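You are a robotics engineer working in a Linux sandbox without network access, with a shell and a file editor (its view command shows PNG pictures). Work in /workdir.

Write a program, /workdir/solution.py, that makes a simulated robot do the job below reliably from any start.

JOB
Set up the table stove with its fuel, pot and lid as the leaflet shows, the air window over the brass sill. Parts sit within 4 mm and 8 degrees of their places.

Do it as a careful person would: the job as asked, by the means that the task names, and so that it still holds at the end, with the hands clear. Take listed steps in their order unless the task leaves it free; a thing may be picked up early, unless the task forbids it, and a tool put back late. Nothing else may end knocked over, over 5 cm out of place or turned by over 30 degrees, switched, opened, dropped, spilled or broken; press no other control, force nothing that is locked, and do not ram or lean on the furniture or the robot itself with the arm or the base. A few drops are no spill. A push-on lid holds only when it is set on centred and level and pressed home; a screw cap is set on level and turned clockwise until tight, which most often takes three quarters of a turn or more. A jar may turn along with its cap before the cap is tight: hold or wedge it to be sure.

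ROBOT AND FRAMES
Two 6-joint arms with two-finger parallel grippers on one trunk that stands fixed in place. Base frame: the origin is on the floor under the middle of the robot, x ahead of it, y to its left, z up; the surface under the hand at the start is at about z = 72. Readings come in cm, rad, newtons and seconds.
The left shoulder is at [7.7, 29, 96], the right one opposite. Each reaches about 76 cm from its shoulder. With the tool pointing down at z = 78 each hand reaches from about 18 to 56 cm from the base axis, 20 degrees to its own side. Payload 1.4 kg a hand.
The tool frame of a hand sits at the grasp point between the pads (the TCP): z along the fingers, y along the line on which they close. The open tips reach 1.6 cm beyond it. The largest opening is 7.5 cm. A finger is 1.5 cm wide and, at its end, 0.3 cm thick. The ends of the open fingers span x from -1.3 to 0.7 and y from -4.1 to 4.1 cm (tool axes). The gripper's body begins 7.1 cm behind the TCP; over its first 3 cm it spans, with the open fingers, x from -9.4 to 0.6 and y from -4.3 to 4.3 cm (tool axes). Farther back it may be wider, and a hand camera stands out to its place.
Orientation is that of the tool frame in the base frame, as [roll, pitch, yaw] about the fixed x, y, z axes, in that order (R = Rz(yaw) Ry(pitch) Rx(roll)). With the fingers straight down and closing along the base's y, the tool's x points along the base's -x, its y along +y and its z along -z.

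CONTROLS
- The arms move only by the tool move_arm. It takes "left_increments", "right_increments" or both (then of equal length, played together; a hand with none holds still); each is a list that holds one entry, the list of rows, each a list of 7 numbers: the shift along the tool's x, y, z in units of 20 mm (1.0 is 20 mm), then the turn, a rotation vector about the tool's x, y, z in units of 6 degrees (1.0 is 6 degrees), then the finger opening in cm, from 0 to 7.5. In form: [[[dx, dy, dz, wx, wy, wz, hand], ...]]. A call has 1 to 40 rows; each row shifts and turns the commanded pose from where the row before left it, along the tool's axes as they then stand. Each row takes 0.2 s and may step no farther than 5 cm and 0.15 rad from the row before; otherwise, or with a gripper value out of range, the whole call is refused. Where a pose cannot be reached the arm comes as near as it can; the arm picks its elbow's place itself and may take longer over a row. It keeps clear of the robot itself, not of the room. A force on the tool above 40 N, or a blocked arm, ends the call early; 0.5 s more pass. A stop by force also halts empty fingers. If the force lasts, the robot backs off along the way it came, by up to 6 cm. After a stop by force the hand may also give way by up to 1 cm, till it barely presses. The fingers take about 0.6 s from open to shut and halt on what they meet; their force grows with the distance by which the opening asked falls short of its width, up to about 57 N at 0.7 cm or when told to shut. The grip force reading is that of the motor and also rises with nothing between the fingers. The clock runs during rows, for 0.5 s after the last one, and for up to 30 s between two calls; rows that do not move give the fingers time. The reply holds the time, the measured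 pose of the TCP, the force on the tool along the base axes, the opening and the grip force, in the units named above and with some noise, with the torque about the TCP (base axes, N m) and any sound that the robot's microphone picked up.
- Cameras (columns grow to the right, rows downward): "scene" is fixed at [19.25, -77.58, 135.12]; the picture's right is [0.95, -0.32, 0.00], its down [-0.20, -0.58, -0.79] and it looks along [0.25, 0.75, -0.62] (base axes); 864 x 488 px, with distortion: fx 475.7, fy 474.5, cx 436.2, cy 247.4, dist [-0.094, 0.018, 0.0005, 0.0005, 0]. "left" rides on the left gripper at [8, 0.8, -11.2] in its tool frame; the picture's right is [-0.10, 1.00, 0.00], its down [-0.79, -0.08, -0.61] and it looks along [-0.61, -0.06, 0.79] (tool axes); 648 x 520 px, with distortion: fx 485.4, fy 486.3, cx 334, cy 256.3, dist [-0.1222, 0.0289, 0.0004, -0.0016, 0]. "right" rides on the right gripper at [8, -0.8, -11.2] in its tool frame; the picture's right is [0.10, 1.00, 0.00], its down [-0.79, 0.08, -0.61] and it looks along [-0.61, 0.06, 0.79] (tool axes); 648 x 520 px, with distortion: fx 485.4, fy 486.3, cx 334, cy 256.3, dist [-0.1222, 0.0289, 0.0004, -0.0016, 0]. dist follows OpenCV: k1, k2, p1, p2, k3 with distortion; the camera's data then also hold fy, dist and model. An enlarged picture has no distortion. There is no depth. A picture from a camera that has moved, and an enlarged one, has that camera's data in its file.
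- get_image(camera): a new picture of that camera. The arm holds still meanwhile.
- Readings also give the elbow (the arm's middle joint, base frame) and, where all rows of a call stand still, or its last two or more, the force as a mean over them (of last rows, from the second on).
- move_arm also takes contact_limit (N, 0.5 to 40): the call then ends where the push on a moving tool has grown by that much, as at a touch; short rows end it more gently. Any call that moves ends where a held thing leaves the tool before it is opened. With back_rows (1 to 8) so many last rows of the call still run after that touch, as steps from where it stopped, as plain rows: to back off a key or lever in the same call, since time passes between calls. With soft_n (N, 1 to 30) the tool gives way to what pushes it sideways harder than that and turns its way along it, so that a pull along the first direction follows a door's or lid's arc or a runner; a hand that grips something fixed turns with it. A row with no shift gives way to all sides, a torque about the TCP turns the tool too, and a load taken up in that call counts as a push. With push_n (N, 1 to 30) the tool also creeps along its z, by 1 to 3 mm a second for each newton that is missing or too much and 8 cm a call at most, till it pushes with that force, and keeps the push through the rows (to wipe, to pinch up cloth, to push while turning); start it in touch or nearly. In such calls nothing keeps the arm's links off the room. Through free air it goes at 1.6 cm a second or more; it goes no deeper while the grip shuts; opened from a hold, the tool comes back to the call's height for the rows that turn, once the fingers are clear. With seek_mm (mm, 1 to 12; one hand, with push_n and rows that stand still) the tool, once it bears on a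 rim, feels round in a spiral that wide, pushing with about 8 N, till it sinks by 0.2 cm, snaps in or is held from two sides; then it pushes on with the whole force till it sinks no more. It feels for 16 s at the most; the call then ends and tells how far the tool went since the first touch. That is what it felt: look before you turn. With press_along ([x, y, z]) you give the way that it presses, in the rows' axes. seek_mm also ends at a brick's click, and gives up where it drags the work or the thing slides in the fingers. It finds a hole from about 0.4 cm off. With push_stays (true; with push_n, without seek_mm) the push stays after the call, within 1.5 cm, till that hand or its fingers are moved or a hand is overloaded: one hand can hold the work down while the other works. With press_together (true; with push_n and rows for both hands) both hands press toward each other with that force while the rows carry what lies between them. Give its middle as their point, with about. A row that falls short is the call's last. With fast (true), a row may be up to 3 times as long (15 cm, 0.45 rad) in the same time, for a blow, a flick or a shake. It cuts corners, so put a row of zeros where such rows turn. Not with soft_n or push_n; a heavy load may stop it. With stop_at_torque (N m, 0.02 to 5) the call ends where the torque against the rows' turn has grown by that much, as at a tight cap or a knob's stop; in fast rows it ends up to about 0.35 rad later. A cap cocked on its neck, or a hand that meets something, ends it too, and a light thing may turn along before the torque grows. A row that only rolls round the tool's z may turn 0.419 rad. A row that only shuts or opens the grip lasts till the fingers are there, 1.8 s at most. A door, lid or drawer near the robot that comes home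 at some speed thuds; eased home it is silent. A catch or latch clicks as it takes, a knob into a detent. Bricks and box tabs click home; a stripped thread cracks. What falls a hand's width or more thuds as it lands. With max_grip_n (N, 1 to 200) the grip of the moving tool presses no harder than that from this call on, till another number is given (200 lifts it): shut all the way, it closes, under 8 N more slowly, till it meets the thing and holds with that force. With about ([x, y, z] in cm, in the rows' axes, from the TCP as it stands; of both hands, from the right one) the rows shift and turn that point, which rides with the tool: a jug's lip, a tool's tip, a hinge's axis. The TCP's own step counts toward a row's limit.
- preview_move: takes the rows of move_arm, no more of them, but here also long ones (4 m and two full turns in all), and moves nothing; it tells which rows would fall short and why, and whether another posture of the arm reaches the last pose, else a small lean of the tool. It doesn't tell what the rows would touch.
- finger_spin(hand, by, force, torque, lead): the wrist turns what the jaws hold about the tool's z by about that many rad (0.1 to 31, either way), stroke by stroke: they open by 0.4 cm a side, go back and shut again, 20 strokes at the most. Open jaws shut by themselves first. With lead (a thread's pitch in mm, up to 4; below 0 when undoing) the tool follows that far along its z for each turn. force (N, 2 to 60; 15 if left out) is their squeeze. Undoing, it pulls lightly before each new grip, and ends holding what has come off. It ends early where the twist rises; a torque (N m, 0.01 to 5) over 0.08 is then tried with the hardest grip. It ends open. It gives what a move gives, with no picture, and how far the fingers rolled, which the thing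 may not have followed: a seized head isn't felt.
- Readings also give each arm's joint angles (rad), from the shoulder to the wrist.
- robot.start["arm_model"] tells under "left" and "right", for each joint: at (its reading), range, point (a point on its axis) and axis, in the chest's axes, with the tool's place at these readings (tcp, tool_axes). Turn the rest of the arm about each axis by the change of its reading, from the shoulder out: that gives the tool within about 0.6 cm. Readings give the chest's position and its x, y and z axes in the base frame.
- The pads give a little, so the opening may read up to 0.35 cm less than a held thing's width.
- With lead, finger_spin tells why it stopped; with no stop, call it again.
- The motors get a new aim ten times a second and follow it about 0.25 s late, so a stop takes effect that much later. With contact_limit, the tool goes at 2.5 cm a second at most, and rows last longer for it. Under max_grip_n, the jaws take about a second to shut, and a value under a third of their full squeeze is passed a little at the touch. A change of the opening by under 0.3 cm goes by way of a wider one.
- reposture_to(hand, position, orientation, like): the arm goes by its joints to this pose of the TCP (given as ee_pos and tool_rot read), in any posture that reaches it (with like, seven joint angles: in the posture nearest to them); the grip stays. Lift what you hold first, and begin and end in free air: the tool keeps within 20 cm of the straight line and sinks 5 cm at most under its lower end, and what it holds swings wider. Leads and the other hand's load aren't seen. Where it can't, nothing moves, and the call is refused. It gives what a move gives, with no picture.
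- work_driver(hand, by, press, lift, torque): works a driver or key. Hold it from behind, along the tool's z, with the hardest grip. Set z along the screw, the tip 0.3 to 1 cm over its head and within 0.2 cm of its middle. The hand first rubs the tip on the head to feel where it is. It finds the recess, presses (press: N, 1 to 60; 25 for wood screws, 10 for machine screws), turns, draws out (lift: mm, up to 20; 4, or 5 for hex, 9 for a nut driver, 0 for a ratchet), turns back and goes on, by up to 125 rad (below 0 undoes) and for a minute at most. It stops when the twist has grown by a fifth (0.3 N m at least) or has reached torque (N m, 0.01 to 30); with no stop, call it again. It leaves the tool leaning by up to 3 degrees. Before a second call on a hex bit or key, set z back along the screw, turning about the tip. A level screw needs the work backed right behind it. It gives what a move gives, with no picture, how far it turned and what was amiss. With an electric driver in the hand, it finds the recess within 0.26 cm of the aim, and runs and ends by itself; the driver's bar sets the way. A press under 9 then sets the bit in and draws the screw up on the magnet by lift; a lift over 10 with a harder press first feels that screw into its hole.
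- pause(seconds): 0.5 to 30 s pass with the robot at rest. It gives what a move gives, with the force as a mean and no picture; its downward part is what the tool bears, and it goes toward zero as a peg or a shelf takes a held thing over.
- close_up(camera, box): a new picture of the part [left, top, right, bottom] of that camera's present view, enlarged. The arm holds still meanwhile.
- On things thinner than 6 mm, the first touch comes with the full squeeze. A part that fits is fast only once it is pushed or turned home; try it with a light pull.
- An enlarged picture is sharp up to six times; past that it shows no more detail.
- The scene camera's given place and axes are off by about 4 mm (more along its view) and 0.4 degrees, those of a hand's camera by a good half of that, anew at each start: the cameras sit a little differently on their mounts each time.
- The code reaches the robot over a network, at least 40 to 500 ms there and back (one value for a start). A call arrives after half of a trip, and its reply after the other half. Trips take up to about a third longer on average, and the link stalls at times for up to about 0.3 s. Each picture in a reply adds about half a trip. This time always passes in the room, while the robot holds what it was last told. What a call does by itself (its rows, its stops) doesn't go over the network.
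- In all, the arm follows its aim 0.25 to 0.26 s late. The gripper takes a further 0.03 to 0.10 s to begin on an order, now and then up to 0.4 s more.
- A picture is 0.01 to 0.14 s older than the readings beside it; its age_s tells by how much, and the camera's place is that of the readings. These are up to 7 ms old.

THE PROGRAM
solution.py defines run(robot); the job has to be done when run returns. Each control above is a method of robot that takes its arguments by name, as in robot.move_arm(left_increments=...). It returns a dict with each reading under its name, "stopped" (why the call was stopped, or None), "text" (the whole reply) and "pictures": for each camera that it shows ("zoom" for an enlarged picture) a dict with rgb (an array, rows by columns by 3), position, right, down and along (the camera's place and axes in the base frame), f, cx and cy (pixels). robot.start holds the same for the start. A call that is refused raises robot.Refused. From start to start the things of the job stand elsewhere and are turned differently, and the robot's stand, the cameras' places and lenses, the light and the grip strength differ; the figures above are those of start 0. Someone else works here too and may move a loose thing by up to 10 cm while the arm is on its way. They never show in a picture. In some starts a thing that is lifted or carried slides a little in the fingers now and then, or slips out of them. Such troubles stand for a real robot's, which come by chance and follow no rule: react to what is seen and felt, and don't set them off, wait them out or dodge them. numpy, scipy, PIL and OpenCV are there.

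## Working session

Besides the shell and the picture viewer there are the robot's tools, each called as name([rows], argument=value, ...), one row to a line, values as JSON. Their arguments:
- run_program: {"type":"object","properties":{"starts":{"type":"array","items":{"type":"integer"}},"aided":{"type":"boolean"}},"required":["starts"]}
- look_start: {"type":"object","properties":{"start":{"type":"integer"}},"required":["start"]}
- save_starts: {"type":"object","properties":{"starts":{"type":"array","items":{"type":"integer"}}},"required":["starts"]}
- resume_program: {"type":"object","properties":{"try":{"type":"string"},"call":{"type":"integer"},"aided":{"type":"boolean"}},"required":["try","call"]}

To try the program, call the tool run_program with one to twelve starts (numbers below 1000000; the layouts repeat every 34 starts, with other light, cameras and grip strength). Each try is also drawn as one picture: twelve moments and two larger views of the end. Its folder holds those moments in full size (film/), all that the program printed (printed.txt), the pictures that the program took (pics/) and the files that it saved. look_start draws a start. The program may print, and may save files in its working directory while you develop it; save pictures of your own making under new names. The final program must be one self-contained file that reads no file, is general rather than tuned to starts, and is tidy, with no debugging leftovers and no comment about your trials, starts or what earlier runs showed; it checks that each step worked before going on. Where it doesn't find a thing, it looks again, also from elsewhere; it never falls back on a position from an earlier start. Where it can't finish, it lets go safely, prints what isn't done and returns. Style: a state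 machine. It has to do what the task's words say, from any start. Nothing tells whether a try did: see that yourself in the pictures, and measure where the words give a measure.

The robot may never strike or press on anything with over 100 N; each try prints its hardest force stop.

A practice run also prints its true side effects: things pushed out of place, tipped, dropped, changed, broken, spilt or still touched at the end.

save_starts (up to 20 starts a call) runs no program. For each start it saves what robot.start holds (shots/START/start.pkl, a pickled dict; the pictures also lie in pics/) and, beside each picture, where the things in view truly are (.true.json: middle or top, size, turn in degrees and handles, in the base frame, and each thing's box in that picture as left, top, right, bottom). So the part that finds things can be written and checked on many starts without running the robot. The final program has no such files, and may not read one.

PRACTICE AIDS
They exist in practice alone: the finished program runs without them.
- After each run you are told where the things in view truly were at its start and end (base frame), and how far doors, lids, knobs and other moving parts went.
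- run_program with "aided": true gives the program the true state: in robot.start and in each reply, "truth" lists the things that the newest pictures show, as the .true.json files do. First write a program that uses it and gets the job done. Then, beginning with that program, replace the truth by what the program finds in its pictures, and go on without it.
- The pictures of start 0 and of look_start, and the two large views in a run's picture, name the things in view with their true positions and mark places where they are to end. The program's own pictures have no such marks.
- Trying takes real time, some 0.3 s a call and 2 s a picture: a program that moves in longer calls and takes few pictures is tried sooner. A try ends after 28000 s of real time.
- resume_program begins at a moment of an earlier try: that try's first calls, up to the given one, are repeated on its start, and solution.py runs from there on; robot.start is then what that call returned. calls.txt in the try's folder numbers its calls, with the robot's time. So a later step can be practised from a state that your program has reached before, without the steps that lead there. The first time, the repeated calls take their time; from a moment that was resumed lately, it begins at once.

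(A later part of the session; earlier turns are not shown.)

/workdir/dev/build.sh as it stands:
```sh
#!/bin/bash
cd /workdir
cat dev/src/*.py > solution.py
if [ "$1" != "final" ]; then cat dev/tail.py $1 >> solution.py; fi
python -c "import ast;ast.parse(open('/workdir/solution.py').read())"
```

```bash
cd /workdir; cat dev/src/h_plan.py dev/src/i_hands.py
```

```text
# --------------------------------------------------------------------------------------
# Planning: grips, routes and viewpoints, all in true poses and true joint angles
# --------------------------------------------------------------------------------------

FINGER_ROOM = 0.95      # between an open finger and the part
HIGH = 11.0             # an empty hand passes above every loose part
HOVER = 0.55            # a part is lined up this far above its entry
ARMS_APART, TRUNK_ROOM, HAND_ROOM = 5.0, 0.8, 0.5
CAUTIONS = 1.0, 0.5, 0.0  # shares of the last two that are kept: less where nothing else will do
TIPPING = 68 * DEG      # tipped this far and let go, a part falls on its next face
CLEAR_SIGHT = 18 * DEG  # from the tool's axis to the middle of what the fingers leave of the camera's view


def grips(part):
    """Tool poses in the part's axes that hold it, and a cost for each."""
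    hold, poses, costs = part.hold, [], []
    pad = np.array([-0.2, 0, 1.6]) - np.array([0.1, 0, 0.5]) * min(2.5, part.depth)
    nearest = min(np.hypot(x, y) for x, y, _, _ in hold.spots)
    for (x, y, heading, bank), tilt in itertools.product(hold.spots, np.arange(hold.tilts[0], hold.tilts[1] + 1, 5) * DEG):
        tool = tool_pose((x, y, 0), heading, tilt, bank) @ shift(-pad)
        poses.append(shift(Z * (hold.tip - apply(tool, FINGER_TIPS)[:, 2].min())) @ tool)
        costs.append(np.hypot(1, (tilt - 15 * DEG) / (20 * DEG)) - 1 + 0.3 * (np.hypot(x, y) - nearest))
    return np.array(poses), np.array(costs)


def way_out(tool):
    """The steepest direction in which the open fingers can leave what is between them."""
    return unit(Z - tool[:3, 1] * tool[2, 1])


def restings(name, spot, frame, lean):
    """Poses of the part on this spot at every turn, leaning the way it does at `frame`, but by this angle."""
    shape, rot = PARTS[name].shape, turn(unit(np.cross(frame[2, :3], Z)) * lean)
    rest = pose(rot, -np.r_[rot[:2, 2] * shape.height / 2, (shape.points @ rot[2]).min()])
    return np.array([upright(*spot, yaw * DEG) @ rest for yaw in ANY_YAW])


def part_balls(part):
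    points = part.shape.points
    _, first = np.unique(np.round(points / 1.5), axis=0, return_index=True)
    return np.c_[points[first], np.full(len(first), 0.1)]


def height_over_table(balls):
    return (balls[:, 2] - balls[:, 3]).min() - TABLE


@dataclass
class Plan:
    side: str
    grip: np.ndarray    # the tool in the part's axes
    goal: np.ndarray    # the part at the end
    cost: float
    seated: bool = True  # it ends on its support, not on the table
    final: bool = True   # and is turned as it should be


class Planner:
    def __init__(self, belief):
        self.belief = belief
        self.table, self.caution = None, CAUTIONS[0]
        self.grips = {name: grips(PARTS[name]) for name in ORDER}

    def seats(self, name, leaning=False):
        """The poses at which the part sits right or, `leaning`, those at which it may be let go."""
        seat = PARTS[name].seat
        support, base = self.belief.pose(seat.support), self.belief.pose("base")
        middle, yaw = apply(support, Z * seat.rest), yaw_of(support)
        if name == "lid":  # it has room to make up for the play in the parts below
            middle[:2] += np.clip(base[:2, 3] - middle[:2], -0.08, 0.08)
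            yaw = yaw_of(base)
        return np.array([upright(*middle, yaw + angle * DEG) @ pose(turn(X * lean), Z * abs(lean) * (seat.guide + 0.5))
                         for lean in np.array(seat.leans if leaning else [0]) * DEG for angle in seat.yaws])

    def obstacles(self, but=()):
        return [(PARTS[name].shape, frame) for name, frame in self.belief.things().items()
                if name not in but and self.belief.parents[name] not in self.belief.arms]

    @staticmethod
    def gap(balls, obstacles):
        return min((shape.distance(apply(inverse(frame), balls[:, :3])) - balls[:, 3]).min()
                   for shape, frame in obstacles)

    def gap_to_trunk(self, side, q):
        """The room to spare before the robot refuses to come nearer to its own body."""
        kin, q = self.belief.arms[side].kin, self.belief.readings(side, q)
        return self.gap(np.vstack([moved(kin.forward(q), GUARDED), link_balls(kin, q)[4:]]), TRUNK) - self.caution * TRUNK_ROOM

    def gap_to_other_arm(self, side, q, hand, other_goal=None):
        """The room left to the other arm, as it stands and as it will at `other_goal`."""
        own = np.vstack([hand, link_balls(self.belief.arms[side].kin, q)[4:]])
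        other = self.belief.body(other_side(side))
        if other_goal is not None:
            other = np.vstack([other, self.belief.body(other_side(side), other_goal)])
        return (length(own[:, None, :3] - other[:, :3]) - own[:, 3:] - other[:, 3]).min() - ARMS_APART

    def crowding(self, name, side, place, grip):
        """A cost for how near the open hand comes to other things on its way down to the part at this place."""
        tool = place @ grip
        tools = np.array([shift(way_out(tool) * back + Z * rise) @ tool for back, rise in ((0, 0), (3, 0), (3, 4))])
        hand = hand_balls(min(OPEN, PARTS[name].hold.width + 2 * FINGER_ROOM))
        hand = np.vstack([moved(frame, hand) for frame in tools])
        fingers, bulk = hand[hand[:, 3] < 1.25], hand[hand[:, 3] >= 1.25]
        on_stack = length(place[:2, 3] - self.belief.pose("base")[:2, 3]) < 1.5 and lean_of(place) < 8 * DEG
        postures = [q for q in self.belief.arms[side].kin.solve(tools) if np.isfinite(q).all()]
        gap = min(self.gap(fingers, TRUNK + self.obstacles({name} | (self.belief.stack() if on_stack else set()))),
                  min(self.gap(bulk, self.obstacles({name})), height_over_table(bulk)) - self.caution * HAND_ROOM,
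                  *(self.gap_to_trunk(side, q) for q in postures))
        return 6 * np.exp(-gap / 0.6) if gap > 0.25 and height_over_table(fingers) > -0.1 else np.inf

    def room_below(self, name):
        """How far the part can go straight down."""
        balls, obstacles = moved(self.belief.pose(name), part_balls(PARTS[name])), self.obstacles({name})
        room = max(height_over_table(balls) + 0.1, 0)
        return next((fall for fall in np.arange(0, room, 0.2)
                     if self.gap(moved(shift(-Z * fall), balls), obstacles) < 0), room)

    def strain(self, side, tools, rises):
        """The arm's cost of holding the tool at each of these poses and so far above; infinite where the table is in the way."""
        kin, hand = self.belief.arms[side].kin, hand_balls(0)
        lowest = (tools[..., 2, :3] @ hand[:, :3].T - hand[:, 3]).min(axis=-1) + tools[..., 2, 3]
        costs = [kin.strain(self.belief.readings(side, kin.solve(shift(Z * rise) @ tools))) for rise in rises]
        return np.where(lowest > TABLE - 0.1, np.max(costs, axis=0), np.inf)

    def options(self, name, side, start, goals):
        """The arm's costs of moving the part to each goal (rows) with each grip (columns)."""
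        poses, costs = self.grips[name]
        seat = PARTS[name].seat
        to_clear = seat.entry - seat.rest + 2.5 if name != "stove" else 8.0
        turns = np.array([0.15 * abs(wrap(yaw_of(goal) - yaw_of(start))) + min(lean_of(goal) / DEG, 6) for goal in goals])
        costs = costs + self.strain(side, start @ poses, (0, 6)) + turns[:, None]
        usable = np.isfinite(costs[0])
        costs[:, usable] += 1.5 * self.strain(side, goals[:, None] @ poses[usable], (0, to_clear))
        return costs

    def transfer(self, name, start, goals, shunned=()):
        """The cheapest way to take the part from `start` to one of the goals in a single grip."""
        poses, sides = self.grips[name][0], list(self.belief.arms)
        costs = np.array([self.options(name, side, start, goals) for side in sides])
        for side, grip in shunned:
            costs[sides.index(side)] += 1.5 * (np.abs(poses - grip).max(axis=(1, 2)) < 0.3)
        best, bar, crowded, routes = None, np.inf, {}, 0
        for index in np.argsort(costs, axis=None):
            if costs.flat[index] >= bar or routes > 30:
                break
            arm, goal, grip = np.unravel_index(index, costs.shape)
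            plan = Plan(sides[arm], poses[grip], goals[goal], costs.flat[index])
            for place in (start, plan.goal):
                key = arm, np.round(place @ plan.grip, 2).tobytes()
                if key not in crowded and plan.cost < bar:
                    crowded[key] = self.crowding(name, plan.side, place, plan.grip)
                plan.cost += crowded.get(key, np.inf)
            if plan.cost < bar:
                routes += 1
                if self.can_carry(name, start, plan):
                    best, bar = plan, plan.cost - 0.1
        return best

    def can_carry(self, name, start, plan):
        ends = self.belief.arms[plan.side].kin.solve(np.array([start, plan.goal]) @ plan.grip)
        return self.route(plan.side, *ends, PARTS[name].hold.width, name, inverse(plan.grip), alone=True) is not None

    def note_table(self):
        """Wherever things stand, and between them, there is table."""
        rims = [apply(frame, PARTS[name].shape.points)[:, :2] for name, frame in self.belief.things().items()]
        self.table = ConvexHull(np.vstack(rims)).equations

    def free_spots(self, name):
        """Places on the table with room for this part, roomiest first, and the room at each."""
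        shape = PARTS[name].shape
        spots = grid(np.arange(22, 60, 1.5), np.arange(-45, 45, 1.5), [TABLE])
        spots = spots[(spots[:, :2] @ self.table[:, :2].T + self.table[:, 2]).max(axis=1) < -0.7 * shape.radius]
        rim = rings((shape.radius, 1), (shape.radius / 2, 1), (shape.radius, shape.height), (0, 1))
        rooms = np.min([other.distance(apply(inverse(frame), spots[:, None] + rim)).min(axis=1)
                        for other, frame in self.obstacles({name})], axis=0)
        chosen = []
        for index in np.argsort(-rooms)[:(rooms > 1.0).sum()]:
            if all(length(spots[index] - spot) > 5 for spot, _ in chosen):
                chosen.append((spots[index], rooms[index]))
        return chosen

    def relay(self, name, start, spots, shunned, lean=0.0):
        """A move to one of these spots, from which a second grip takes the part to its seat.

        It is set down at this `lean`. If that leaves it on its side, the second grip only has to stand it up.
        """
        seats, sides, stops, lying = self.seats(name, leaning=True), list(self.belief.arms), [], lean > np.pi / 4
        for spot, room in spots:
            turned = restings(name, spot, start, lean)
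            ends = restings(name, spot, start, max(lean, np.pi / 2) - TIPPING)[::2] if lying else seats
            for goals in [turned] if PARTS[name].seat.yaws == ANY_YAW and not lying else turned[:, None]:
                cost = sum(min(self.options(name, side, *leg).min() for side in sides)
                           for leg in ((start, goals), (goals[0], ends)))
                stops.append((cost + 3 * np.exp(-room / 1.5), goals, ends, spot[2] > TABLE))
        plans = []
        for cost, goals, ends, seated in sorted(stops, key=lambda stop: stop[0])[:30]:
            plan = np.isfinite(cost) and len(plans) < 4 and self.transfer(name, start, goals, shunned)
            onward = plan and self.transfer(name, plan.goal, ends)
            if onward:
                plans.append(Plan(plan.side, plan.grip, plan.goal, plan.cost + onward.cost + 1, seated, False))
        return min(plans, key=lambda plan: plan.cost, default=None)

    def plan(self, name, shunned):
        for self.caution in CAUTIONS:
            plan = self.next_move(name, shunned)
            if plan:
                return plan
        return None

    def next_move(self, name, shunned):
        """The part's next move toward its seat. The lid may stop on the pot to be turned there."""
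        start = self.belief.pose(name)
        plans = [self.transfer(name, start, self.seats(name, leaning=True), shunned)]
        if plans[0] and (plans[0].cost < 3 or self.belief.parents[name]):
            return plans[0]
        if name == "lid":
            plans.append(self.relay(name, start, [(self.seats(name)[0, :3, 3], np.inf)], shunned))
        if name != "lid" or not any(plans):
            plans.append(self.relay(name, start, self.free_spots(name), shunned))
        for lean in (max(lean_of(start) - TIPPING, np.pi / 2 - TIPPING), lean_of(start)):
            if lean_of(start) > np.pi / 4 and not any(plans):
                plans.append(self.relay(name, start, self.free_spots(name)[:8], shunned, lean))
        return min(filter(None, plans), key=lambda plan: plan.cost, default=None)

    def take_off(self, name, shunned):
        """A move of a part from the stack to the table."""
        goals = [upright(*spot, yaw * DEG) for spot, _ in self.free_spots(name)[:6] for yaw in ANY_YAW[::3]]
        plan = goals and self.transfer(name, self.belief.pose(name), np.array(goals), shunned)
        return plan and Plan(plan.side, plan.grip, plan.goal, plan.cost, False, False)

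    def set_aside(self, name, side, choice):
        """A plan that takes a held part to a free spot on the table, the nearer the better.

        Each `choice` gives another.
        """
        grip, start = inverse(self.belief.links[name]), self.belief.pose(name)
        spots = self.free_spots(name)
        if self.room_below(name) > height_over_table(moved(start, part_balls(PARTS[name]))):
            spots.append((np.r_[start[:2, 3], TABLE], 3.0))
        plans = [Plan(side, grip, upright(*spot, yaw_of(start) + yaw),
                      3 * np.exp(-room / 1.5) + 0.1 * length(spot - start[:3, 3]) + abs(yaw), False, False)
                 for spot, room in spots for yaw in wrap(np.array(ANY_YAW) * DEG)]
        for plan in plans:
            plan.cost += self.strain(side, plan.goal @ grip, (0, 5))
            plan.cost += self.crowding(name, side, plan.goal, grip) if plan.cost < 12 else np.inf
        plans = sorted((plan for plan in plans if plan.cost < np.inf), key=lambda plan: plan.cost)[:20]
        plans = [plan for plan in plans if self.can_carry(name, start, plan)]
        return plans[choice % len(plans)] if plans else None

    def sweep(self, side, start, goal, carried, bow):
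        """Tool poses along a line, bent aside by `bow`; a carried part leans no more than at the ends."""
        kin = self.belief.arms[side].kin
        ends = [kin.forward(q) @ (np.eye(4) if carried is None else carried) for q in (start, goal)]
        count = int(max(length(ends[1][:3, 3] - ends[0][:3, 3]) / 1.5, np.abs(goal - start).max() / 0.08)) + 2
        shares = np.linspace(0, 1, count)
        frames = np.array([kin.forward(start + share * (goal - start)) for share in shares])
        if carried is not None:
            frames = np.array([pose(turn_between(rot @ up, Z) @ rot) for rot, up in
                               zip((frames @ carried)[:, :3, :3], np.linspace(ends[0][2, :3], ends[1][2, :3], count))])
        frames[:, :3, 3] = np.linspace(ends[0][:3, 3], ends[1][:3, 3], count) + np.outer(np.sin(np.pi * shares), bow)
        return frames if carried is None else frames @ inverse(carried)

    def lifted(self, tools, balls, obstacles, margin, floor):
        """The same way, raised just over all that stands in it, with upright first and last legs."""
        centres = balls[:, :3] @ tools[:, :3, :3].transpose(0, 2, 1) + tools[:, None, :3, 3]
        needs = [TABLE + floor + balls[:, 3] - centres[..., 2]]
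        needs += [shape.roof(frame, centres, balls[:, 3] + margin) for shape, frame in obstacles]
        heights = tools[:, 2, 3] + np.max(needs, axis=(0, 2)).clip(0)
        steps = np.abs(np.subtract.outer(*[np.arange(len(tools))] * 2))
        rises = (heights - 0.9 * (steps - 1).clip(0)).max(axis=1) - tools[:, 2, 3]
        first, last = (np.linspace(0, rise, int(rise / 1.5) + 2)[:-1] for rise in rises[[0, -1]])
        return np.array([shift(Z * rise) @ tools[0] for rise in first]
                        + [shift(Z * rise) @ tool for rise, tool in zip(rises, tools)]
                        + [shift(Z * rise) @ tools[-1] for rise in last[::-1]])

    def route(self, side, start, goal, width, name=None, carried=None, alone=False):
        """Joint angles from `start` to `goal` for an empty hand, or for one with the named part at `carried`."""
        kin, hand = self.belief.arms[side].kin, hand_balls(width)
        balls = hand if name is None else np.vstack([hand, moved(carried, part_balls(PARTS[name]))])
        obstacles = self.obstacles({name})
        inward = unit((kin.origin - kin.forward((start + goal) / 2)[:3, 3]) * [1, 1, 0])
        for margin, bow in itertools.product((2.2, 1.4, 0.8), (0 * X, 7 * inward, 7 * X, 15 * inward)):
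            tools = self.sweep(side, start, goal, carried, bow)
            tools = self.lifted(tools, balls, obstacles, margin, margin if name else HIGH * margin / 2.2)
            path = kin.solve(tools)
            reached = kin.margin(self.belief.readings(side, path)) > 0.04
            reached[[0, -1]] = True
            if name and not reached.all():
                continue
            for column in path.T:
                column[~reached] = np.interp(np.flatnonzero(~reached), np.flatnonzero(reached), column[reached])
            if np.abs(np.diff(path, axis=0)).max() < 0.5 and self.passable(side, path, reached, balls, alone):
                return path
        return None

    def passable(self, side, path, reached, balls, alone):
        """Checks a path against the robot, and against the things where it had to leave its planned line."""
        kin, gaps = self.belief.arms[side].kin, []
        for q, as_planned in zip(path, reached):
            hand = moved(kin.forward(q), balls)
            gaps.append(min(self.gap(hand, TRUNK), self.gap_to_trunk(side, q),
                            np.inf if alone else self.gap_to_other_arm(side, q, hand)))
            if not as_planned and min(self.gap(hand, self.obstacles()), height_over_table(hand)) < 0.8:
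                return False
        return gaps[-1] > 0 and min(gaps) > min(1.0, gaps[0] - 0.3, gaps[-1] - 0.3)

    def viewpoints(self, side, points, distance, slope, bearing=None, other_goal=None, sight=CLEAR_SIGHT):
        """Postures, best first, from which the hand's camera sees these points with little in between."""
        kin, target = self.belief.arms[side].kin, (points.min(axis=0) + points.max(axis=0)) / 2
        outward = np.arctan2(*(target - kin.origin)[1::-1])
        mount = self.belief.links[side + " camera"][:3, 3]
        trials = grid(outward + np.arange(-75, 76, 15) * DEG, slope + np.arange(-10, 41, 10) * DEG,
                      distance + np.array([-4, 0, 5, 10]))
        tools = np.array([tool_pose(target - far * turn(Z * heading) @ turn(Y * dip) @ X, heading,
                                    np.pi / 2 - dip - sight) @ shift(-mount) for heading, dip, far in trials])
        postures = kin.solve(tools)
        costs = (0.4 * self.strain(side, tools, (0,)) + ((trials[:, 1] - slope) / 0.45) ** 2
                 + ((trials[:, 2] - distance) / 12) ** 2)
        if bearing is not None:
            costs += (wrap(trials[:, 0] - bearing) / 0.8) ** 2
        blockers, obstacles, found = Blockers(self.belief, side), self.obstacles(), []
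        for index in np.argsort(costs)[:min(70, np.isfinite(costs).sum())]:
            hand = moved(tools[index], hand_balls(OPEN))
            room = min(self.gap(hand, obstacles), height_over_table(hand) - HIGH + 4,
                       self.gap_to_trunk(side, postures[index]) + TRUNK_ROOM,
                       self.gap_to_other_arm(side, postures[index], hand, other_goal))
            if room > 2.5:
                hidden = blockers.hide(apply(tools[index], mount), points, but=[side, *self.belief.stack()])
                found.append((costs[index] + 4 * hidden.mean() + 2 * np.exp(-room / 2), index))
        return [postures[index] for _, index in sorted(found)]


def other_side(side):
    return "left" if side == "right" else "right"


# --------------------------------------------------------------------------------------
# Taking the hands to true poses
# --------------------------------------------------------------------------------------

RUN_UP = 1.5
LEAD_IN = np.array([0.009, 0.015, 0.015, 0.015, 0.015, 0.015])
PARKED = {"left": tool_pose((22, 42, 101), -0.35, 0.2), "right": tool_pose((22, -42, 101), 0.35, 0.2)}


class Setback(Exception):
    """A step did not work."""


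class Hands:
    def __init__(self, belief, planner):
        self.belief, self.planner, self.arms = belief, planner, belief.arms
        self.trim = {side: np.zeros(6) for side in self.arms}
        self.tries = dict.fromkeys(self.arms, 0)

    def up(self, side, tool):
        return Z if self.belief.held_by(side) else way_out(tool)

    def readings(self, side, tool, rises):
        """The joint readings that put the tool so far above this pose."""
        kin, up = self.arms[side].kin, self.up(side, tool)
        path = self.belief.readings(side, kin.solve(np.array([shift(up * rise) @ tool for rise in rises])))
        if kin.margin(path).min() < 0:
            raise Setback("the pose is out of reach")
        return path

    def go(self, side, goal, check=None):
        """Takes an arm and its load to these true joint angles, if there is a clear route.

        With a `check`, it stops for it after every hand's breadth.
        """
        arm, name, start = self.arms[side], self.belief.held_by(side), self.belief.true_angles(side)
        if arm.kin.margin(self.belief.readings(side, goal)) < 0.02:
            return False
        path = self.planner.route(side, start, goal, arm.width, name, self.belief.links.get(name))
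        if path is None:
            return False
        self.trim[side], self.tries[side] = np.zeros(6), 0
        for number, leg in enumerate(np.array_split(path, 1 + len(path) // 10) if check else [path]):
            if number:
                check()
            arm.travel(self.belief.readings(side, leg), 2.0 if name else 3.5)
        return True

    def go_to(self, side, tools, check=None):
        """Goes to the first of these tool poses that it can, with the other arm out of the way if need be."""
        goals = self.arms[side].kin.solve(np.array(tools))
        if not any(self.go(side, goal, check) for goal in goals):
            self.park(other_side(side))
            if not any(self.go(side, goal, check) for goal in goals):
                raise Setback("there is no clear route")

    def park(self, side):
        goal = self.arms[side].kin.solve(PARKED[side])
        if np.abs(goal - self.belief.true_angles(side)).max() > 0.15 and not self.belief.held_by(side):
            self.go(side, goal)

    def open(self, side):
        if self.arms[side].opening < OPEN:
            self.arms[side].grip(OPEN)

    def face(self, side, points, distance, slope, **options):
        """Points a free hand's camera at these points."""
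        return any(self.go(side, q) for q in self.planner.viewpoints(side, points, distance, slope, **options)[:5])

    def rise(self, side, height):
        """Goes straight up or down, as far as the arm reaches; it gives way only to the trunk."""
        arm, tool, path = self.arms[side], self.belief.pose(side), []
        up = self.up(side, tool)
        for rise in np.linspace(0, height, int(abs(height) / 0.5) + 2):
            q = arm.kin.solve(shift(up * rise) @ tool)
            if self.planner.gap_to_trunk(side, q) < -0.3:
                tool = shift(0.5 * X) @ tool
            path.append(arm.kin.solve(shift(up * rise) @ tool))
        path = self.belief.readings(side, np.array(path))
        path = path[np.minimum.accumulate(arm.kin.margin(path)) > 0]
        if len(path):
            arm.travel(path, 1.0)

    def come_down(self, side, tool, run_up=RUN_UP, lead_in=0.0, relax=True):
        """Comes down on a pose from above, each time in the same way, so that its miss can be led ahead."""
        arm, (top, goal) = self.arms[side], self.readings(side, tool, (run_up, 0))
        back = np.where(top - goal < -0.004, -1, 1) * np.maximum(np.abs(top - goal), lead_in)
        aim = goal + self.trim[side]
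        out = np.linspace(arm.q, aim + back, int(np.abs(aim + back - arm.q).max() / 0.02) + 3)[1:]
        arm.follow([*out, out[-1], *np.linspace(aim + back, aim, int(run_up / 0.5) + 6)[1:]], relax)
        self.tries[side] += 1
        step = np.clip((goal - arm.q) * max(0.35, 1.4 / (1 + self.tries[side])), -0.015, 0.015)
        self.trim[side] = np.clip(self.trim[side] + step, -0.04, 0.04)

    def sink(self, side, tool, start, end):
        """Goes on down, slowly, from one height over this pose to another."""
        rises = np.linspace(start, end, int((start - end) / 0.2) + 3)[1:]
        self.arms[side].follow(self.readings(side, tool, rises) + self.trim[side], relax=False)
```

```bash
cd /workdir; cat dev/src/j_job.py; cat dev/tail.py
```

```text
# --------------------------------------------------------------------------------------
# The job, as a state machine
# --------------------------------------------------------------------------------------

MOST_CARRIES, MOST_INSERTIONS = 3, 5                    # for one grip, and for one carry
MOST_PICKS, MOST_TROUBLES, MOST_DEAD_ENDS = 36, 24, 4   # for the whole job
SEARCH_SPOTS = [(42, 20), (42, -22), (55, 0), (32, 0), (55, 25), (55, -28), (30, 28), (30, -32), (45, 38), (45, -45)]


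class State(Enum):
    WAKE = auto()
    SURVEY = auto()
    FIND = auto()
    PLAN = auto()
    REACH = auto()
    GRASP = auto()
    LIFT = auto()
    CARRY = auto()
    ALIGN = auto()
    LOWER = auto()
    RELEASE = auto()
    CHECK = auto()
    REVIEW = auto()
    RECOVER = auto()
    ABANDON = auto()
    RETIRE = auto()
    DONE = auto()


class Job:
    def __init__(self, robot):
        self.robot = robot
        self.arms = {side: Arm(robot, side) for side in ("left", "right")}
        self.belief = Belief(self.arms, robot.start["pictures"])
        self.eyes = Eyes(robot, self.belief)
        self.planner = Planner(self.belief)
        self.hands = Hands(self.belief, self.planner)
        self.todo, self.name, self.plan, self.watcher = list(ORDER), None, None, None
        self.shunned, self.lost_before = [], set()
        self.picks = self.carries = self.insertions = self.seatings = self.troubles = self.dead_ends = 0

    def run(self):
        state = State.WAKE
        while state is not State.DONE:
            try:
                state = getattr(self, "on_" + state.name.lower())()
            except (Setback, Interrupted, self.robot.Refused, ValueError) as trouble:
                print(f"Trouble in {state.name}: {trouble}")
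                state = self.after_trouble(state)
        print("Not done: " + ", ".join(self.todo) if self.todo else "The stove is set up.")

    def after_trouble(self, state):
        self.troubles += 1
        if state in (State.REACH, State.GRASP):
            self.shunned.append((self.side, self.plan.grip))
        if state is State.RETIRE or self.troubles > MOST_TROUBLES + 8:
            return State.DONE
        if self.troubles > MOST_TROUBLES + 4:
            return State.ABANDON if self.holding else State.RETIRE
        return State.RECOVER

    # The part in work

    @property
    def part(self):
        return PARTS[self.name]

    @property
    def side(self):
        return self.plan.side

    @property
    def arm(self):
        return self.arms[self.side]

    @property
    def holding(self):
        return self.belief.parents.get(self.name) in self.arms

    def gripping_pose(self):
        return self.belief.pose(self.name) @ self.plan.grip

    def goal(self):
        """Where the part is to go, by the latest look at its support."""
        if not self.plan.seated:
            return self.plan.goal
        seats = self.planner.seats(self.name, leaning=True)
        if self.part.seat.yaws == ANY_YAW or not self.plan.final:
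            return upright(*seats[0, :3, 3], yaw_of(self.plan.goal))
        return nearest_turn(seats, self.plan.goal)

    def placing_pose(self, rise=0.0):
        return shift(Z * rise) @ self.goal() @ inverse(self.belief.links[self.name])

    def entry(self):
        """The height over its goal at which the part first meets something."""
        return self.part.seat.entry - self.part.seat.rest if self.plan.seated else 0.0

    def offsets(self, goal):
        """How far the points of the part's guiding edge lie from where they are at `goal`."""
        edge, actual = ring(self.part.seat.guide, 0), self.belief.pose(self.name)
        if self.part.seat.yaws == ANY_YAW or self.name == "lid":
            goal = goal @ upright(0, 0, 0, yaw_of(actual) - yaw_of(goal))
        return apply(actual, edge) - apply(goal, edge)

    def off_axis(self, name):
        return length(self.belief.pose(name)[:2, 3] - self.belief.pose("base")[:2, 3])

    def has_moved(self, start):
        step = difference(start, self.belief.pose(self.name))
        return length(step[:3]) > 1.5 or length(step[3:]) > 15 * DEG

    def shut_fingers(self):
        """Grips, and tells whether the part is between the pads."""
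        hold = self.part.hold
        self.arm.grip(0, hold.force)
        return max(hold.width - 0.6, 0.08) < self.arm.width < hold.width + 0.35

    def depth_of_grip(self):
        tips = apply(inverse(self.belief.links[self.name]), FINGER_TIPS)
        return self.part.shape.height - tips[:, 2].min()

    def holds_firmly(self):
        swing = difference(self.plan.grip, inverse(self.belief.links[self.name]))[3:]
        return self.depth_of_grip() > 0.5 * self.part.depth and length(swing) < 12 * DEG

    def sits_right(self, name, slack):
        """Whether the part is on its support, and within so many times the tolerances."""
        seat = PARTS[name].seat
        if name in self.eyes.missing or name not in self.belief.stack():
            return False
        actual = self.belief.pose(name)
        step = difference(nearest_turn(self.planner.seats(name), actual), actual)
        return max(length(step[:2]) / 0.3, (step[2] + seat.guide * lean_of(actual)) / 0.3, self.off_axis(name) / 0.36,
                   0 if seat.yaws == ANY_YAW else abs(step[5]) / (5 * DEG)) < slack

    def take_stock(self):
        """Lists the parts from the lowest that does not sit right."""
        slack = min(1 + 0.1 * max(self.seatings - 1, 0), 1.3)
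        right = [self.sits_right(name, slack if name in self.todo else 1.6) for name in ORDER]
        self.todo = ORDER[(right + [False]).index(False):]

    # Looking

    def search(self, wanted, witnesses=1):
        """Looks from one place after another until all the wanted things are known."""
        free = [side for side in self.arms if not self.belief.held_by(side)]
        for attempt in range(2 * len(SEARCH_SPOTS)):
            doubtful = [name for name in wanted if not self.eyes.knows(name, witnesses)]
            if not doubtful:
                break
            name = doubtful[attempt % len(doubtful)]
            if name in self.belief.links and (name not in self.eyes.missing or attempt < 4):
                spot = self.belief.pose(name)[:3, 3]
            else:
                spot = np.r_[SEARCH_SPOTS[attempt % len(SEARCH_SPOTS)], TABLE]
            side = "left" if spot[1] + (10, -10)[attempt % 2] > 0 else "right"
            side = side if side in free else free[0]
            self.hands.park(other_side(side))
            bearing = np.arctan2(*(spot - self.arms[side].kin.origin)[1::-1]) + (0, 0.8, -0.8)[attempt % 3]
            if self.hands.face(side, ring(7, 2) + spot, 38, 55 * DEG, bearing=bearing, sight=24 * DEG):
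                self.hands.open(side)
                self.eyes.look(side)
            if attempt % 5 == 1:
                self.eyes.look("scene")
        return all(self.eyes.knows(name) for name in wanted)

    def find_lost(self):
        """A part that is gone from the table for the first time is sought upright first; others may lie anyhow."""
        for _ in range(2):
            lost = {name for name in ORDER if not self.eyes.knows(name, witnesses=2)}
            self.eyes.trace({name for name in lost if name in self.lost_before or not self.belief.on_table(name)})
            self.lost_before |= lost
            self.search(ORDER, witnesses=2)
        self.eyes.trace([])

    def post_watcher(self, place):
        """Has the free hand's camera watch the part at this pose from the side."""
        points = apply(place, rings((self.part.shape.radius, 0), (self.part.seat.guide, -3), (0, 1)))
        side, posture = other_side(self.side), self.arm.kin.solve(place @ self.plan.grip)
        self.watcher = side if self.hands.face(side, points, 33, 38 * DEG, other_goal=posture) else "scene"

    def dismiss_watcher(self):
        watcher, self.watcher = self.watcher, None
        if watcher in self.arms:
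            self.hands.park(watcher)

    def watch(self, *others):
        """Looks with the working hand and with the watcher, and returns what either has seen."""
        seen = self.eyes.look(self.side, [self.name, *others])
        if self.watcher:
            seen |= self.eyes.look(self.watcher, [self.name, *others], zoom=True)
        return seen

    def watch_hold(self, *others):
        """Looks at the part in hand. On its way to the stack it has to lie firmly where it lay."""
        before = self.belief.links[self.name]
        seen = self.watch(*others)
        if self.plan.seated and self.name not in seen:
            raise Setback(f"the {self.name} is not seen in the hand")
        if self.plan.seated and not self.holds_firmly() or length(difference(before, self.belief.links[self.name])[:3]) > 0.8:
            raise Setback(f"the {self.name} has slid in the fingers")
        return seen

    def watch_seat(self):
        """Looks at the part in hand and at the stack, and tells whether the stack was seen."""
        stack = self.belief.stack()
        seen = self.watch_hold(*stack)
        if self.plan.seated and stack & self.eyes.missing:
            raise Setback("not in its place: " + ", ".join(sorted(stack & self.eyes.missing)))
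        return bool(seen & stack)

    # The states

    def on_wake(self):
        pictures = self.robot.start["pictures"]
        for side in self.arms:
            self.eyes.calibrate(side, pictures[side])
        for camera in (*self.arms, "scene"):
            self.eyes.study(camera, pictures[camera])
        return State.SURVEY

    def on_survey(self):
        for side, arm in self.arms.items():
            arm.tune()
            arm.travel([arm.kin.solve(PARKED[side])], 3.5)
        for camera in ("scene", *self.arms):
            self.eyes.look(camera)
        self.search(["base", *ORDER], witnesses=2)
        self.planner.note_table()
        return State.FIND

    def on_find(self):
        """Picks the part to move: the next to go on, or one that has to come off before it."""
        self.plan = None
        self.find_lost()
        self.take_stock()
        if not self.todo:
            return State.REVIEW
        in_the_way = [name for name in self.todo[1:] if name not in self.eyes.missing and not self.belief.on_table(name)]
        name = in_the_way[-1] if in_the_way else self.todo[0]
        if name != self.name:
            self.name, self.seatings, self.shunned = name, 0, []
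        if self.picks >= MOST_PICKS or self.troubles >= MOST_TROUBLES or self.dead_ends >= MOST_DEAD_ENDS:
            return State.RETIRE
        return State.PLAN if self.eyes.knows(name) and self.search(["base"]) else State.RETIRE

    def on_plan(self):
        self.picks, self.carries, self.watcher = self.picks + 1, 0, None
        planning = self.planner.plan if self.name == self.todo[0] else self.planner.take_off
        self.plan = planning(self.name, self.shunned) or None
        if self.plan is None:
            self.dead_ends += 1
            self.eyes.missing.add(self.name)
            raise Setback(f"no grip takes the {self.name} to its place")
        return State.REACH

    def on_reach(self):
        self.hands.park(other_side(self.side))
        self.arm.grip(self.part.hold.width + 2 * FINGER_ROOM)
        tool, start = self.gripping_pose(), self.belief.pose(self.name)
        height = max(HIGH + TABLE - tool[2, 3] + 1.6, 6)
        backs = [-min(height, height / max(-tool[2, 2], 0.1)) * share * tool[:3, 2] * [1, 1, 0] for share in (1, 0.5, 0)]
        self.hands.go_to(self.side, [shift(back + Z * rise) @ tool for rise in (height, 6) for back in backs])
        if lean_of(tool) < 132 * DEG or lean_of(start) > 45 * DEG or self.shunned:
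            self.post_watcher(start)
        if self.name not in self.watch():
            self.eyes.missing.add(self.name)
            return State.FIND
        return State.FIND if self.has_moved(start) else State.GRASP

    def on_grasp(self):
        start, run_up = self.belief.pose(self.name), self.part.depth + 1.5
        self.hands.go_to(self.side, [shift(way_out(self.gripping_pose()) * run_up) @ self.gripping_pose()])
        for attempt in range(5):
            seen = self.watch()
            if self.name in self.eyes.missing or self.has_moved(start):
                return State.RECOVER
            if self.name not in seen:
                raise Setback(f"the {self.name} is not in view")
            miss = self.belief.pose(self.side)[:3, 3] - self.gripping_pose()[:3, 3]
            if np.all(np.abs(miss) < np.array([0.25, 0.25, 0.15]) * (1 + 0.25 * attempt)):
                break
            self.hands.come_down(self.side, self.gripping_pose(), RUN_UP if attempt else run_up)
        else:
            raise Setback(f"the fingers do not get round the {self.name}")
        if not self.shut_fingers():
            raise Setback(f"the fingers closed to {self.arm.width} cm on the {self.name}")
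        return State.LIFT

    def on_lift(self):
        stacked = not self.belief.on_table(self.name)
        self.belief.hand_over(self.name, self.side, IN_HAND)
        self.arm.weight = self.part.hold.weight
        self.arm.weight_at = apply(self.belief.links[self.name], self.part.shape.middle)
        self.hands.rise(self.side, 2.0 + stacked * (self.part.seat.entry - self.part.seat.rest))
        if self.name not in self.watch() or not self.holds_firmly():
            raise Setback(f"the {self.name} did not come along")
        return State.CARRY

    def on_carry(self):
        self.carries, self.insertions = self.carries + 1, 0
        self.dismiss_watcher()
        top = max(self.belief.pose(name)[2, 3] + PARTS[name].shape.height for name in self.belief.stack())
        clear = top - self.goal()[2, 3] + 2.0 if self.plan.seated else 3.0
        self.hands.go_to(self.side, [self.placing_pose(clear)], self.watch_hold)
        self.post_watcher(shift(Z * self.entry()) @ self.goal())
        if not self.watch_seat() and self.plan.seated:
            self.eyes.missing.add("base")
            raise Setback("the base is not where it was")
        if clear > self.entry() + 3.5:
            self.hands.go_to(self.side, [self.placing_pose(self.entry() + HOVER + RUN_UP)])
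        return State.ALIGN

    def on_align(self):
        self.insertions += 1
        if self.insertions > MOST_INSERTIONS:
            raise Setback(f"the {self.name} does not go in")
        hover = self.entry() + HOVER
        self.hands.come_down(self.side, self.placing_pose(hover), lead_in=LEAD_IN)
        self.watch_seat()
        for attempt in range(8 if self.plan.seated else 2):
            self.hands.come_down(self.side, self.placing_pose(hover), lead_in=LEAD_IN, relax=False)
            offsets = self.offsets(shift(Z * hover) @ self.goal())
            if offsets[:, 2].mean() > 0.8:
                raise Setback(f"something is in the {self.name}'s way")
            if length(offsets[:, :2]).max() < 0.08 + 0.015 * attempt and np.abs(offsets[:, 2]).max() < 0.3:
                break
        return State.LOWER

    def on_lower(self):
        tool, entry = self.placing_pose(), self.entry()
        height = entry + HOVER
        if entry > 1.4:
            self.hands.sink(self.side, tool, height, entry - 0.8)
            height = entry - 0.8
        if self.offsets(self.goal())[:, 2].mean() < height + 0.45:
            self.hands.sink(self.side, tool, height, -0.25)
        self.arm.relax()
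        if not self.plan.seated:
            return State.RELEASE
        self.watch_seat()
        offsets = self.offsets(self.goal())
        seated = offsets[:, 2].max() < 0.35 and length(offsets[:, :2]).max() < 0.35
        centred = self.off_axis(self.name) < 0.2 + 0.03 * self.insertions or not self.plan.final or self.insertions > 3
        if seated and centred:
            return State.RELEASE
        self.hands.rise(self.side, max(entry + HOVER - offsets[:, 2].min(), 0.5) + 0.5)
        return State.ALIGN

    def on_release(self):
        self.seatings += self.plan.final
        self.arm.weight = 0.0
        self.arm.relax()
        self.arm.grip(self.part.hold.width + 1.5)
        if self.plan.seated:
            self.belief.hand_over(self.name, self.part.seat.support, SET_DOWN)
        else:
            self.belief.hand_over(self.name, None, FALLEN)
            self.belief.settle(self.name)
        self.hands.rise(self.side, self.part.depth + 3.0)
        return State.CHECK

    def on_check(self):
        if self.name not in self.watch():
            self.eyes.missing.add(self.name)
        return State.FIND

    def on_review(self):
        """Looks the whole stack over from both sides."""
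        for side in self.arms:
            self.hands.park(other_side(side))
            if self.hands.face(side, apply(self.belief.pose("base"), rings((9, 0), (7, 18))), 38, 35 * DEG):
                self.eyes.look(side, self.belief.stack())
        self.take_stock()
        return State.FIND if self.todo else State.RETIRE

    def on_recover(self):
        """Backs off. A part that is still in hand gets another try, or is set down on the table."""
        if self.plan is None:
            return State.SURVEY if self.planner.table is None else State.FIND
        if self.holding and not self.shut_fingers():
            self.arm.weight = 0.0
            self.belief.stand(self.name, self.belief.pose(self.name)[2, 3] - self.planner.room_below(self.name), FALLEN)
            self.eyes.missing.add(self.name)
            self.lost_before.add(self.name)
        if not self.holding:
            self.arm.grip(self.part.hold.width + 2 * FINGER_ROOM)
            self.hands.rise(self.side, 7)
            return State.FIND
        self.hands.rise(self.side, 2)
        if self.name not in self.watch():  # it may hang by the very tips
            hanging = shift(-Z * max(self.depth_of_grip(), 0)) @ self.belief.pose(self.name)
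            self.belief.attach(self.name, self.side, inverse(self.belief.pose(self.side)) @ hanging, IN_HAND)
        self.search(sorted(self.belief.stack() & self.eyes.missing))
        self.take_stock()
        if (self.carries >= MOST_CARRIES or not self.holds_firmly() or self.todo[0] != self.name
                or not self.eyes.knows("base")):
            aside = self.planner.set_aside(self.name, self.side, max(self.carries - MOST_CARRIES, 0))
            if aside is None:
                return State.ABANDON
            self.plan = aside
        return State.CARRY

    def on_abandon(self):
        """Sets the part down on whatever is under it."""
        with suppress(Interrupted):
            self.hands.rise(self.side, -self.planner.room_below(self.name))
        self.plan.seated = self.plan.final = False
        return State.RELEASE

    def on_retire(self):
        for side in self.arms:
            self.hands.park(side)
        return State.DONE


def run(robot):
    Job(robot).run()


# ---- development recorder ----
import pickle, time, traceback, copy
np.set_printoptions(precision=2, suppress=True, linewidth=200)
NAMES={'slate stove base':'base','round ash pan':'pan','brass fire cup':'cup','blue fuel tablet':'tablet','clay stove':'stove','iron cross trivet':'trivet','black stew pot':'pot','wooden pot lid':'lid','leaflet':'leaflet'}
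def _pack(reply):
    out=dict(reply); out.pop('text',None)
    out['pictures']={k:{**p,'rgb':cv2.imencode('.png',np.ascontiguousarray(p['rgb']))[1]} for k,p in (reply.get('pictures') or {}).items()}
    return out
class Recorder:
    def __init__(s,robot):
        s.robot,s.start,s.Refused=robot,robot.start,robot.Refused; s.log=[('start',{},_pack(robot.start))]; s.last=robot.start; s.truth={}; s.note(robot.start)
    def note(s,r):
        t=r.get('truth') or []
        if isinstance(t,dict): t=t.get('things',[])
        s.fresh={NAMES[x['name']]:x for x in t if x['name'] in NAMES}; s.truth.update(s.fresh)
    def __getattr__(s,name):
        def call(**kw):
            try: r=getattr(s.robot,name)(**kw)
            except s.Refused as e: s.log.append((name,kw,str(e))); raise
            s.log.append((name,kw,_pack(r))); s.last=r if 't' in r else s.last; s.note(r)
            if r.get('stopped'): LOG('   STOP',r['stopped'],'')
            return r
        return call
LINES=[]
def LOG(*a): LINES.append(' '.join(str(x) for x in a)); ECHO and print(*a,flush=True)
ECHO=False
def _rel(job,rec):
    n=job.name; out=''
    if n in job.belief.links and n in rec.truth and 'base' in rec.truth:
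        B=job.belief; c=apply(B.pose(n),Z*PARTS[n].shape.height/2); b=apply(B.pose('base'),Z*2.35)
        t,tb=np.array(rec.truth[n]['centre']),np.array(rec.truth['base']['centre'])
        out=' rel %s true %s tilt %.1f/%s'%(c-b,t-tb,lean_of(B.pose(n))/DEG,rec.truth[n]['tilt'])
    return out
def instrument(job,rec):
    t0=time.time()
    for st in State:
        nm='on_'+st.name.lower()
        if hasattr(job,nm):
            def wrap_(f=getattr(job,nm),st=st):
                LOG('%s %s call %d t=%.0f real=%.0f'%(st.name,[job.name] if job.name else [],len(rec.log)-1,rec.last['t'],time.time()-t0))
                try: r=f()
                except Exception as e: LOG('  !!',type(e).__name__,e,traceback.format_exc() if isinstance(e,ValueError) else ''); raise
                if st is State.PLAN: LOG('  plan',job.plan.side,'cost %.2f'%job.plan.cost,'final',job.plan.final,'tilt %.0f'%(180-lean_of(job.plan.grip)/DEG),'goal',job.plan.goal[:3,3],'lean %.0f'%(lean_of(job.plan.goal)/DEG))
                if st is State.RECOVER and job.plan: LOG('  holding',job.holding,'seated',job.plan.seated,'goal',job.plan.goal[:3,3],*(['depth %.2f'%job.depth_of_grip()] if job.holding else []))
                if st is State.GRASP: LOG('  width',job.arm.width)
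                if st is State.LIFT: LOG('  grip err',difference(job.plan.grip,inverse(job.belief.links[job.name])))
                if st in(State.SURVEY,): LOG('  '+' '.join('%s %s'%(n,np.r_[T[:2,3],yaw_of(T)/DEG].round(1)) for n,T in job.belief.things().items()),job.eyes.votes)
                return r
            setattr(job,nm,wrap_)
    study,track=job.eyes.study,job.eyes.track; scores=[]
    upd=job.belief.update
    def update(camera,view,name,match,extent): scores.append('%s%.2f/%.1f'%(name[:2],match.score,match.share)); return upd(camera,view,name,match,extent)
    job.belief.update=update
    def study_(camera,picture,focus=()):
        scores.clear(); r=study(camera,picture,focus)
        LOG('   look',len(rec.log)-1,camera,'f%.0f'%picture['f'],' '.join(scores),'missing %s'%sorted(job.eyes.missing) if job.eyes.missing else '',_rel(job,rec) if job.plan and job.belief.parents.get(job.name) else '')
        HOOK(job,rec,camera,picture)
        return r
    job.eyes.study=study_
    off=job.offsets
    def offsets(goal):
        o=off(goal); LOG('   offs mean',o.mean(0),'max xy %.2f z %.2f..%.2f'%(length(o[:,:2]).max(),o[:,2].min(),o[:,2].max()),'trim',job.hands.trim[job.side]*1e3,'F',rec.last.get(job.side+'_ft_force')); return o
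    job.offsets=offsets
    cd=job.hands.come_down
    def come_down(side,tool,*a,**k):
        cd(side,tool,*a,**k); LOG('   down miss',job.belief.pose(side)[:3,3]-tool[:3,3])
    job.hands.come_down=come_down
def HOOK(*a): pass
def run(robot):
    rec=Recorder(robot); job=Job(rec); instrument(job,rec)
    try: job.run()
    except Exception: print(traceback.format_exc())
    finally:
        open('log.txt','w').write('\n'.join(LINES)+'\n'); pickle.dump(rec.log,open('record.pkl','wb'))
```

```bash
cd /workdir; dev/build.sh; tail -3 solution.py; cat dev/summ.py; ls runs | tail -5
```

```text
    except Exception: print(traceback.format_exc())
    finally:
        open('log.txt','w').write('\n'.join(LINES)+'\n'); pickle.dump(rec.log,open('record.pkl','wb'))
import sys,re,glob
for f in sorted(sum((glob.glob(f'/workdir/runs/{a}*/log.txt') for a in sys.argv[1:]),[])):
    out='';part=None;downs=0;t=0;last=''
    for l in open(f):
        m=re.match(r"([A-Z]+) \[(?:'(\w+)')?\] call (\d+) t=(\d+)",l)
        if m:
            if downs: out+=str(downs); downs=0
            if m[1]=='RELEASE' or m[1]=='ALIGN' and prev=='LOWER' or m[1]=='FIND' and prev=='CHECK': out+='(%s)'%last
            if m[2]!=part and m[1]!='SURVEY': out+='\n  %s@%s t%s:'%(m[2],m[3],m[4]); part=m[2]
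            prev=m[1]; out+=' '+{'RELEASE':'rel','RECOVER':'RECOVER','RETIRE':'end'}.get(m[1],m[1][:2].lower())
        elif l.startswith('  plan'): w=l.split(); out+='[%s %s %s t%s]'%(w[1][0],w[3],'' if w[5]=='True' else 'RELAY',w[7])
        elif 'down miss' in l: downs+=1
        elif l.startswith('  !!'): out+=' !!'+l[5:90].strip()+'!!'
        elif 'offs mean' in l: m=re.search(r'max xy (\S+) z (\S+)\.\.(\S+)',l); last='%s %s'%(m[1],m[3])
    print(f.split('/')[-2]+out)
020_start6
021_start0
021_start14
021_start3
021_start9
```

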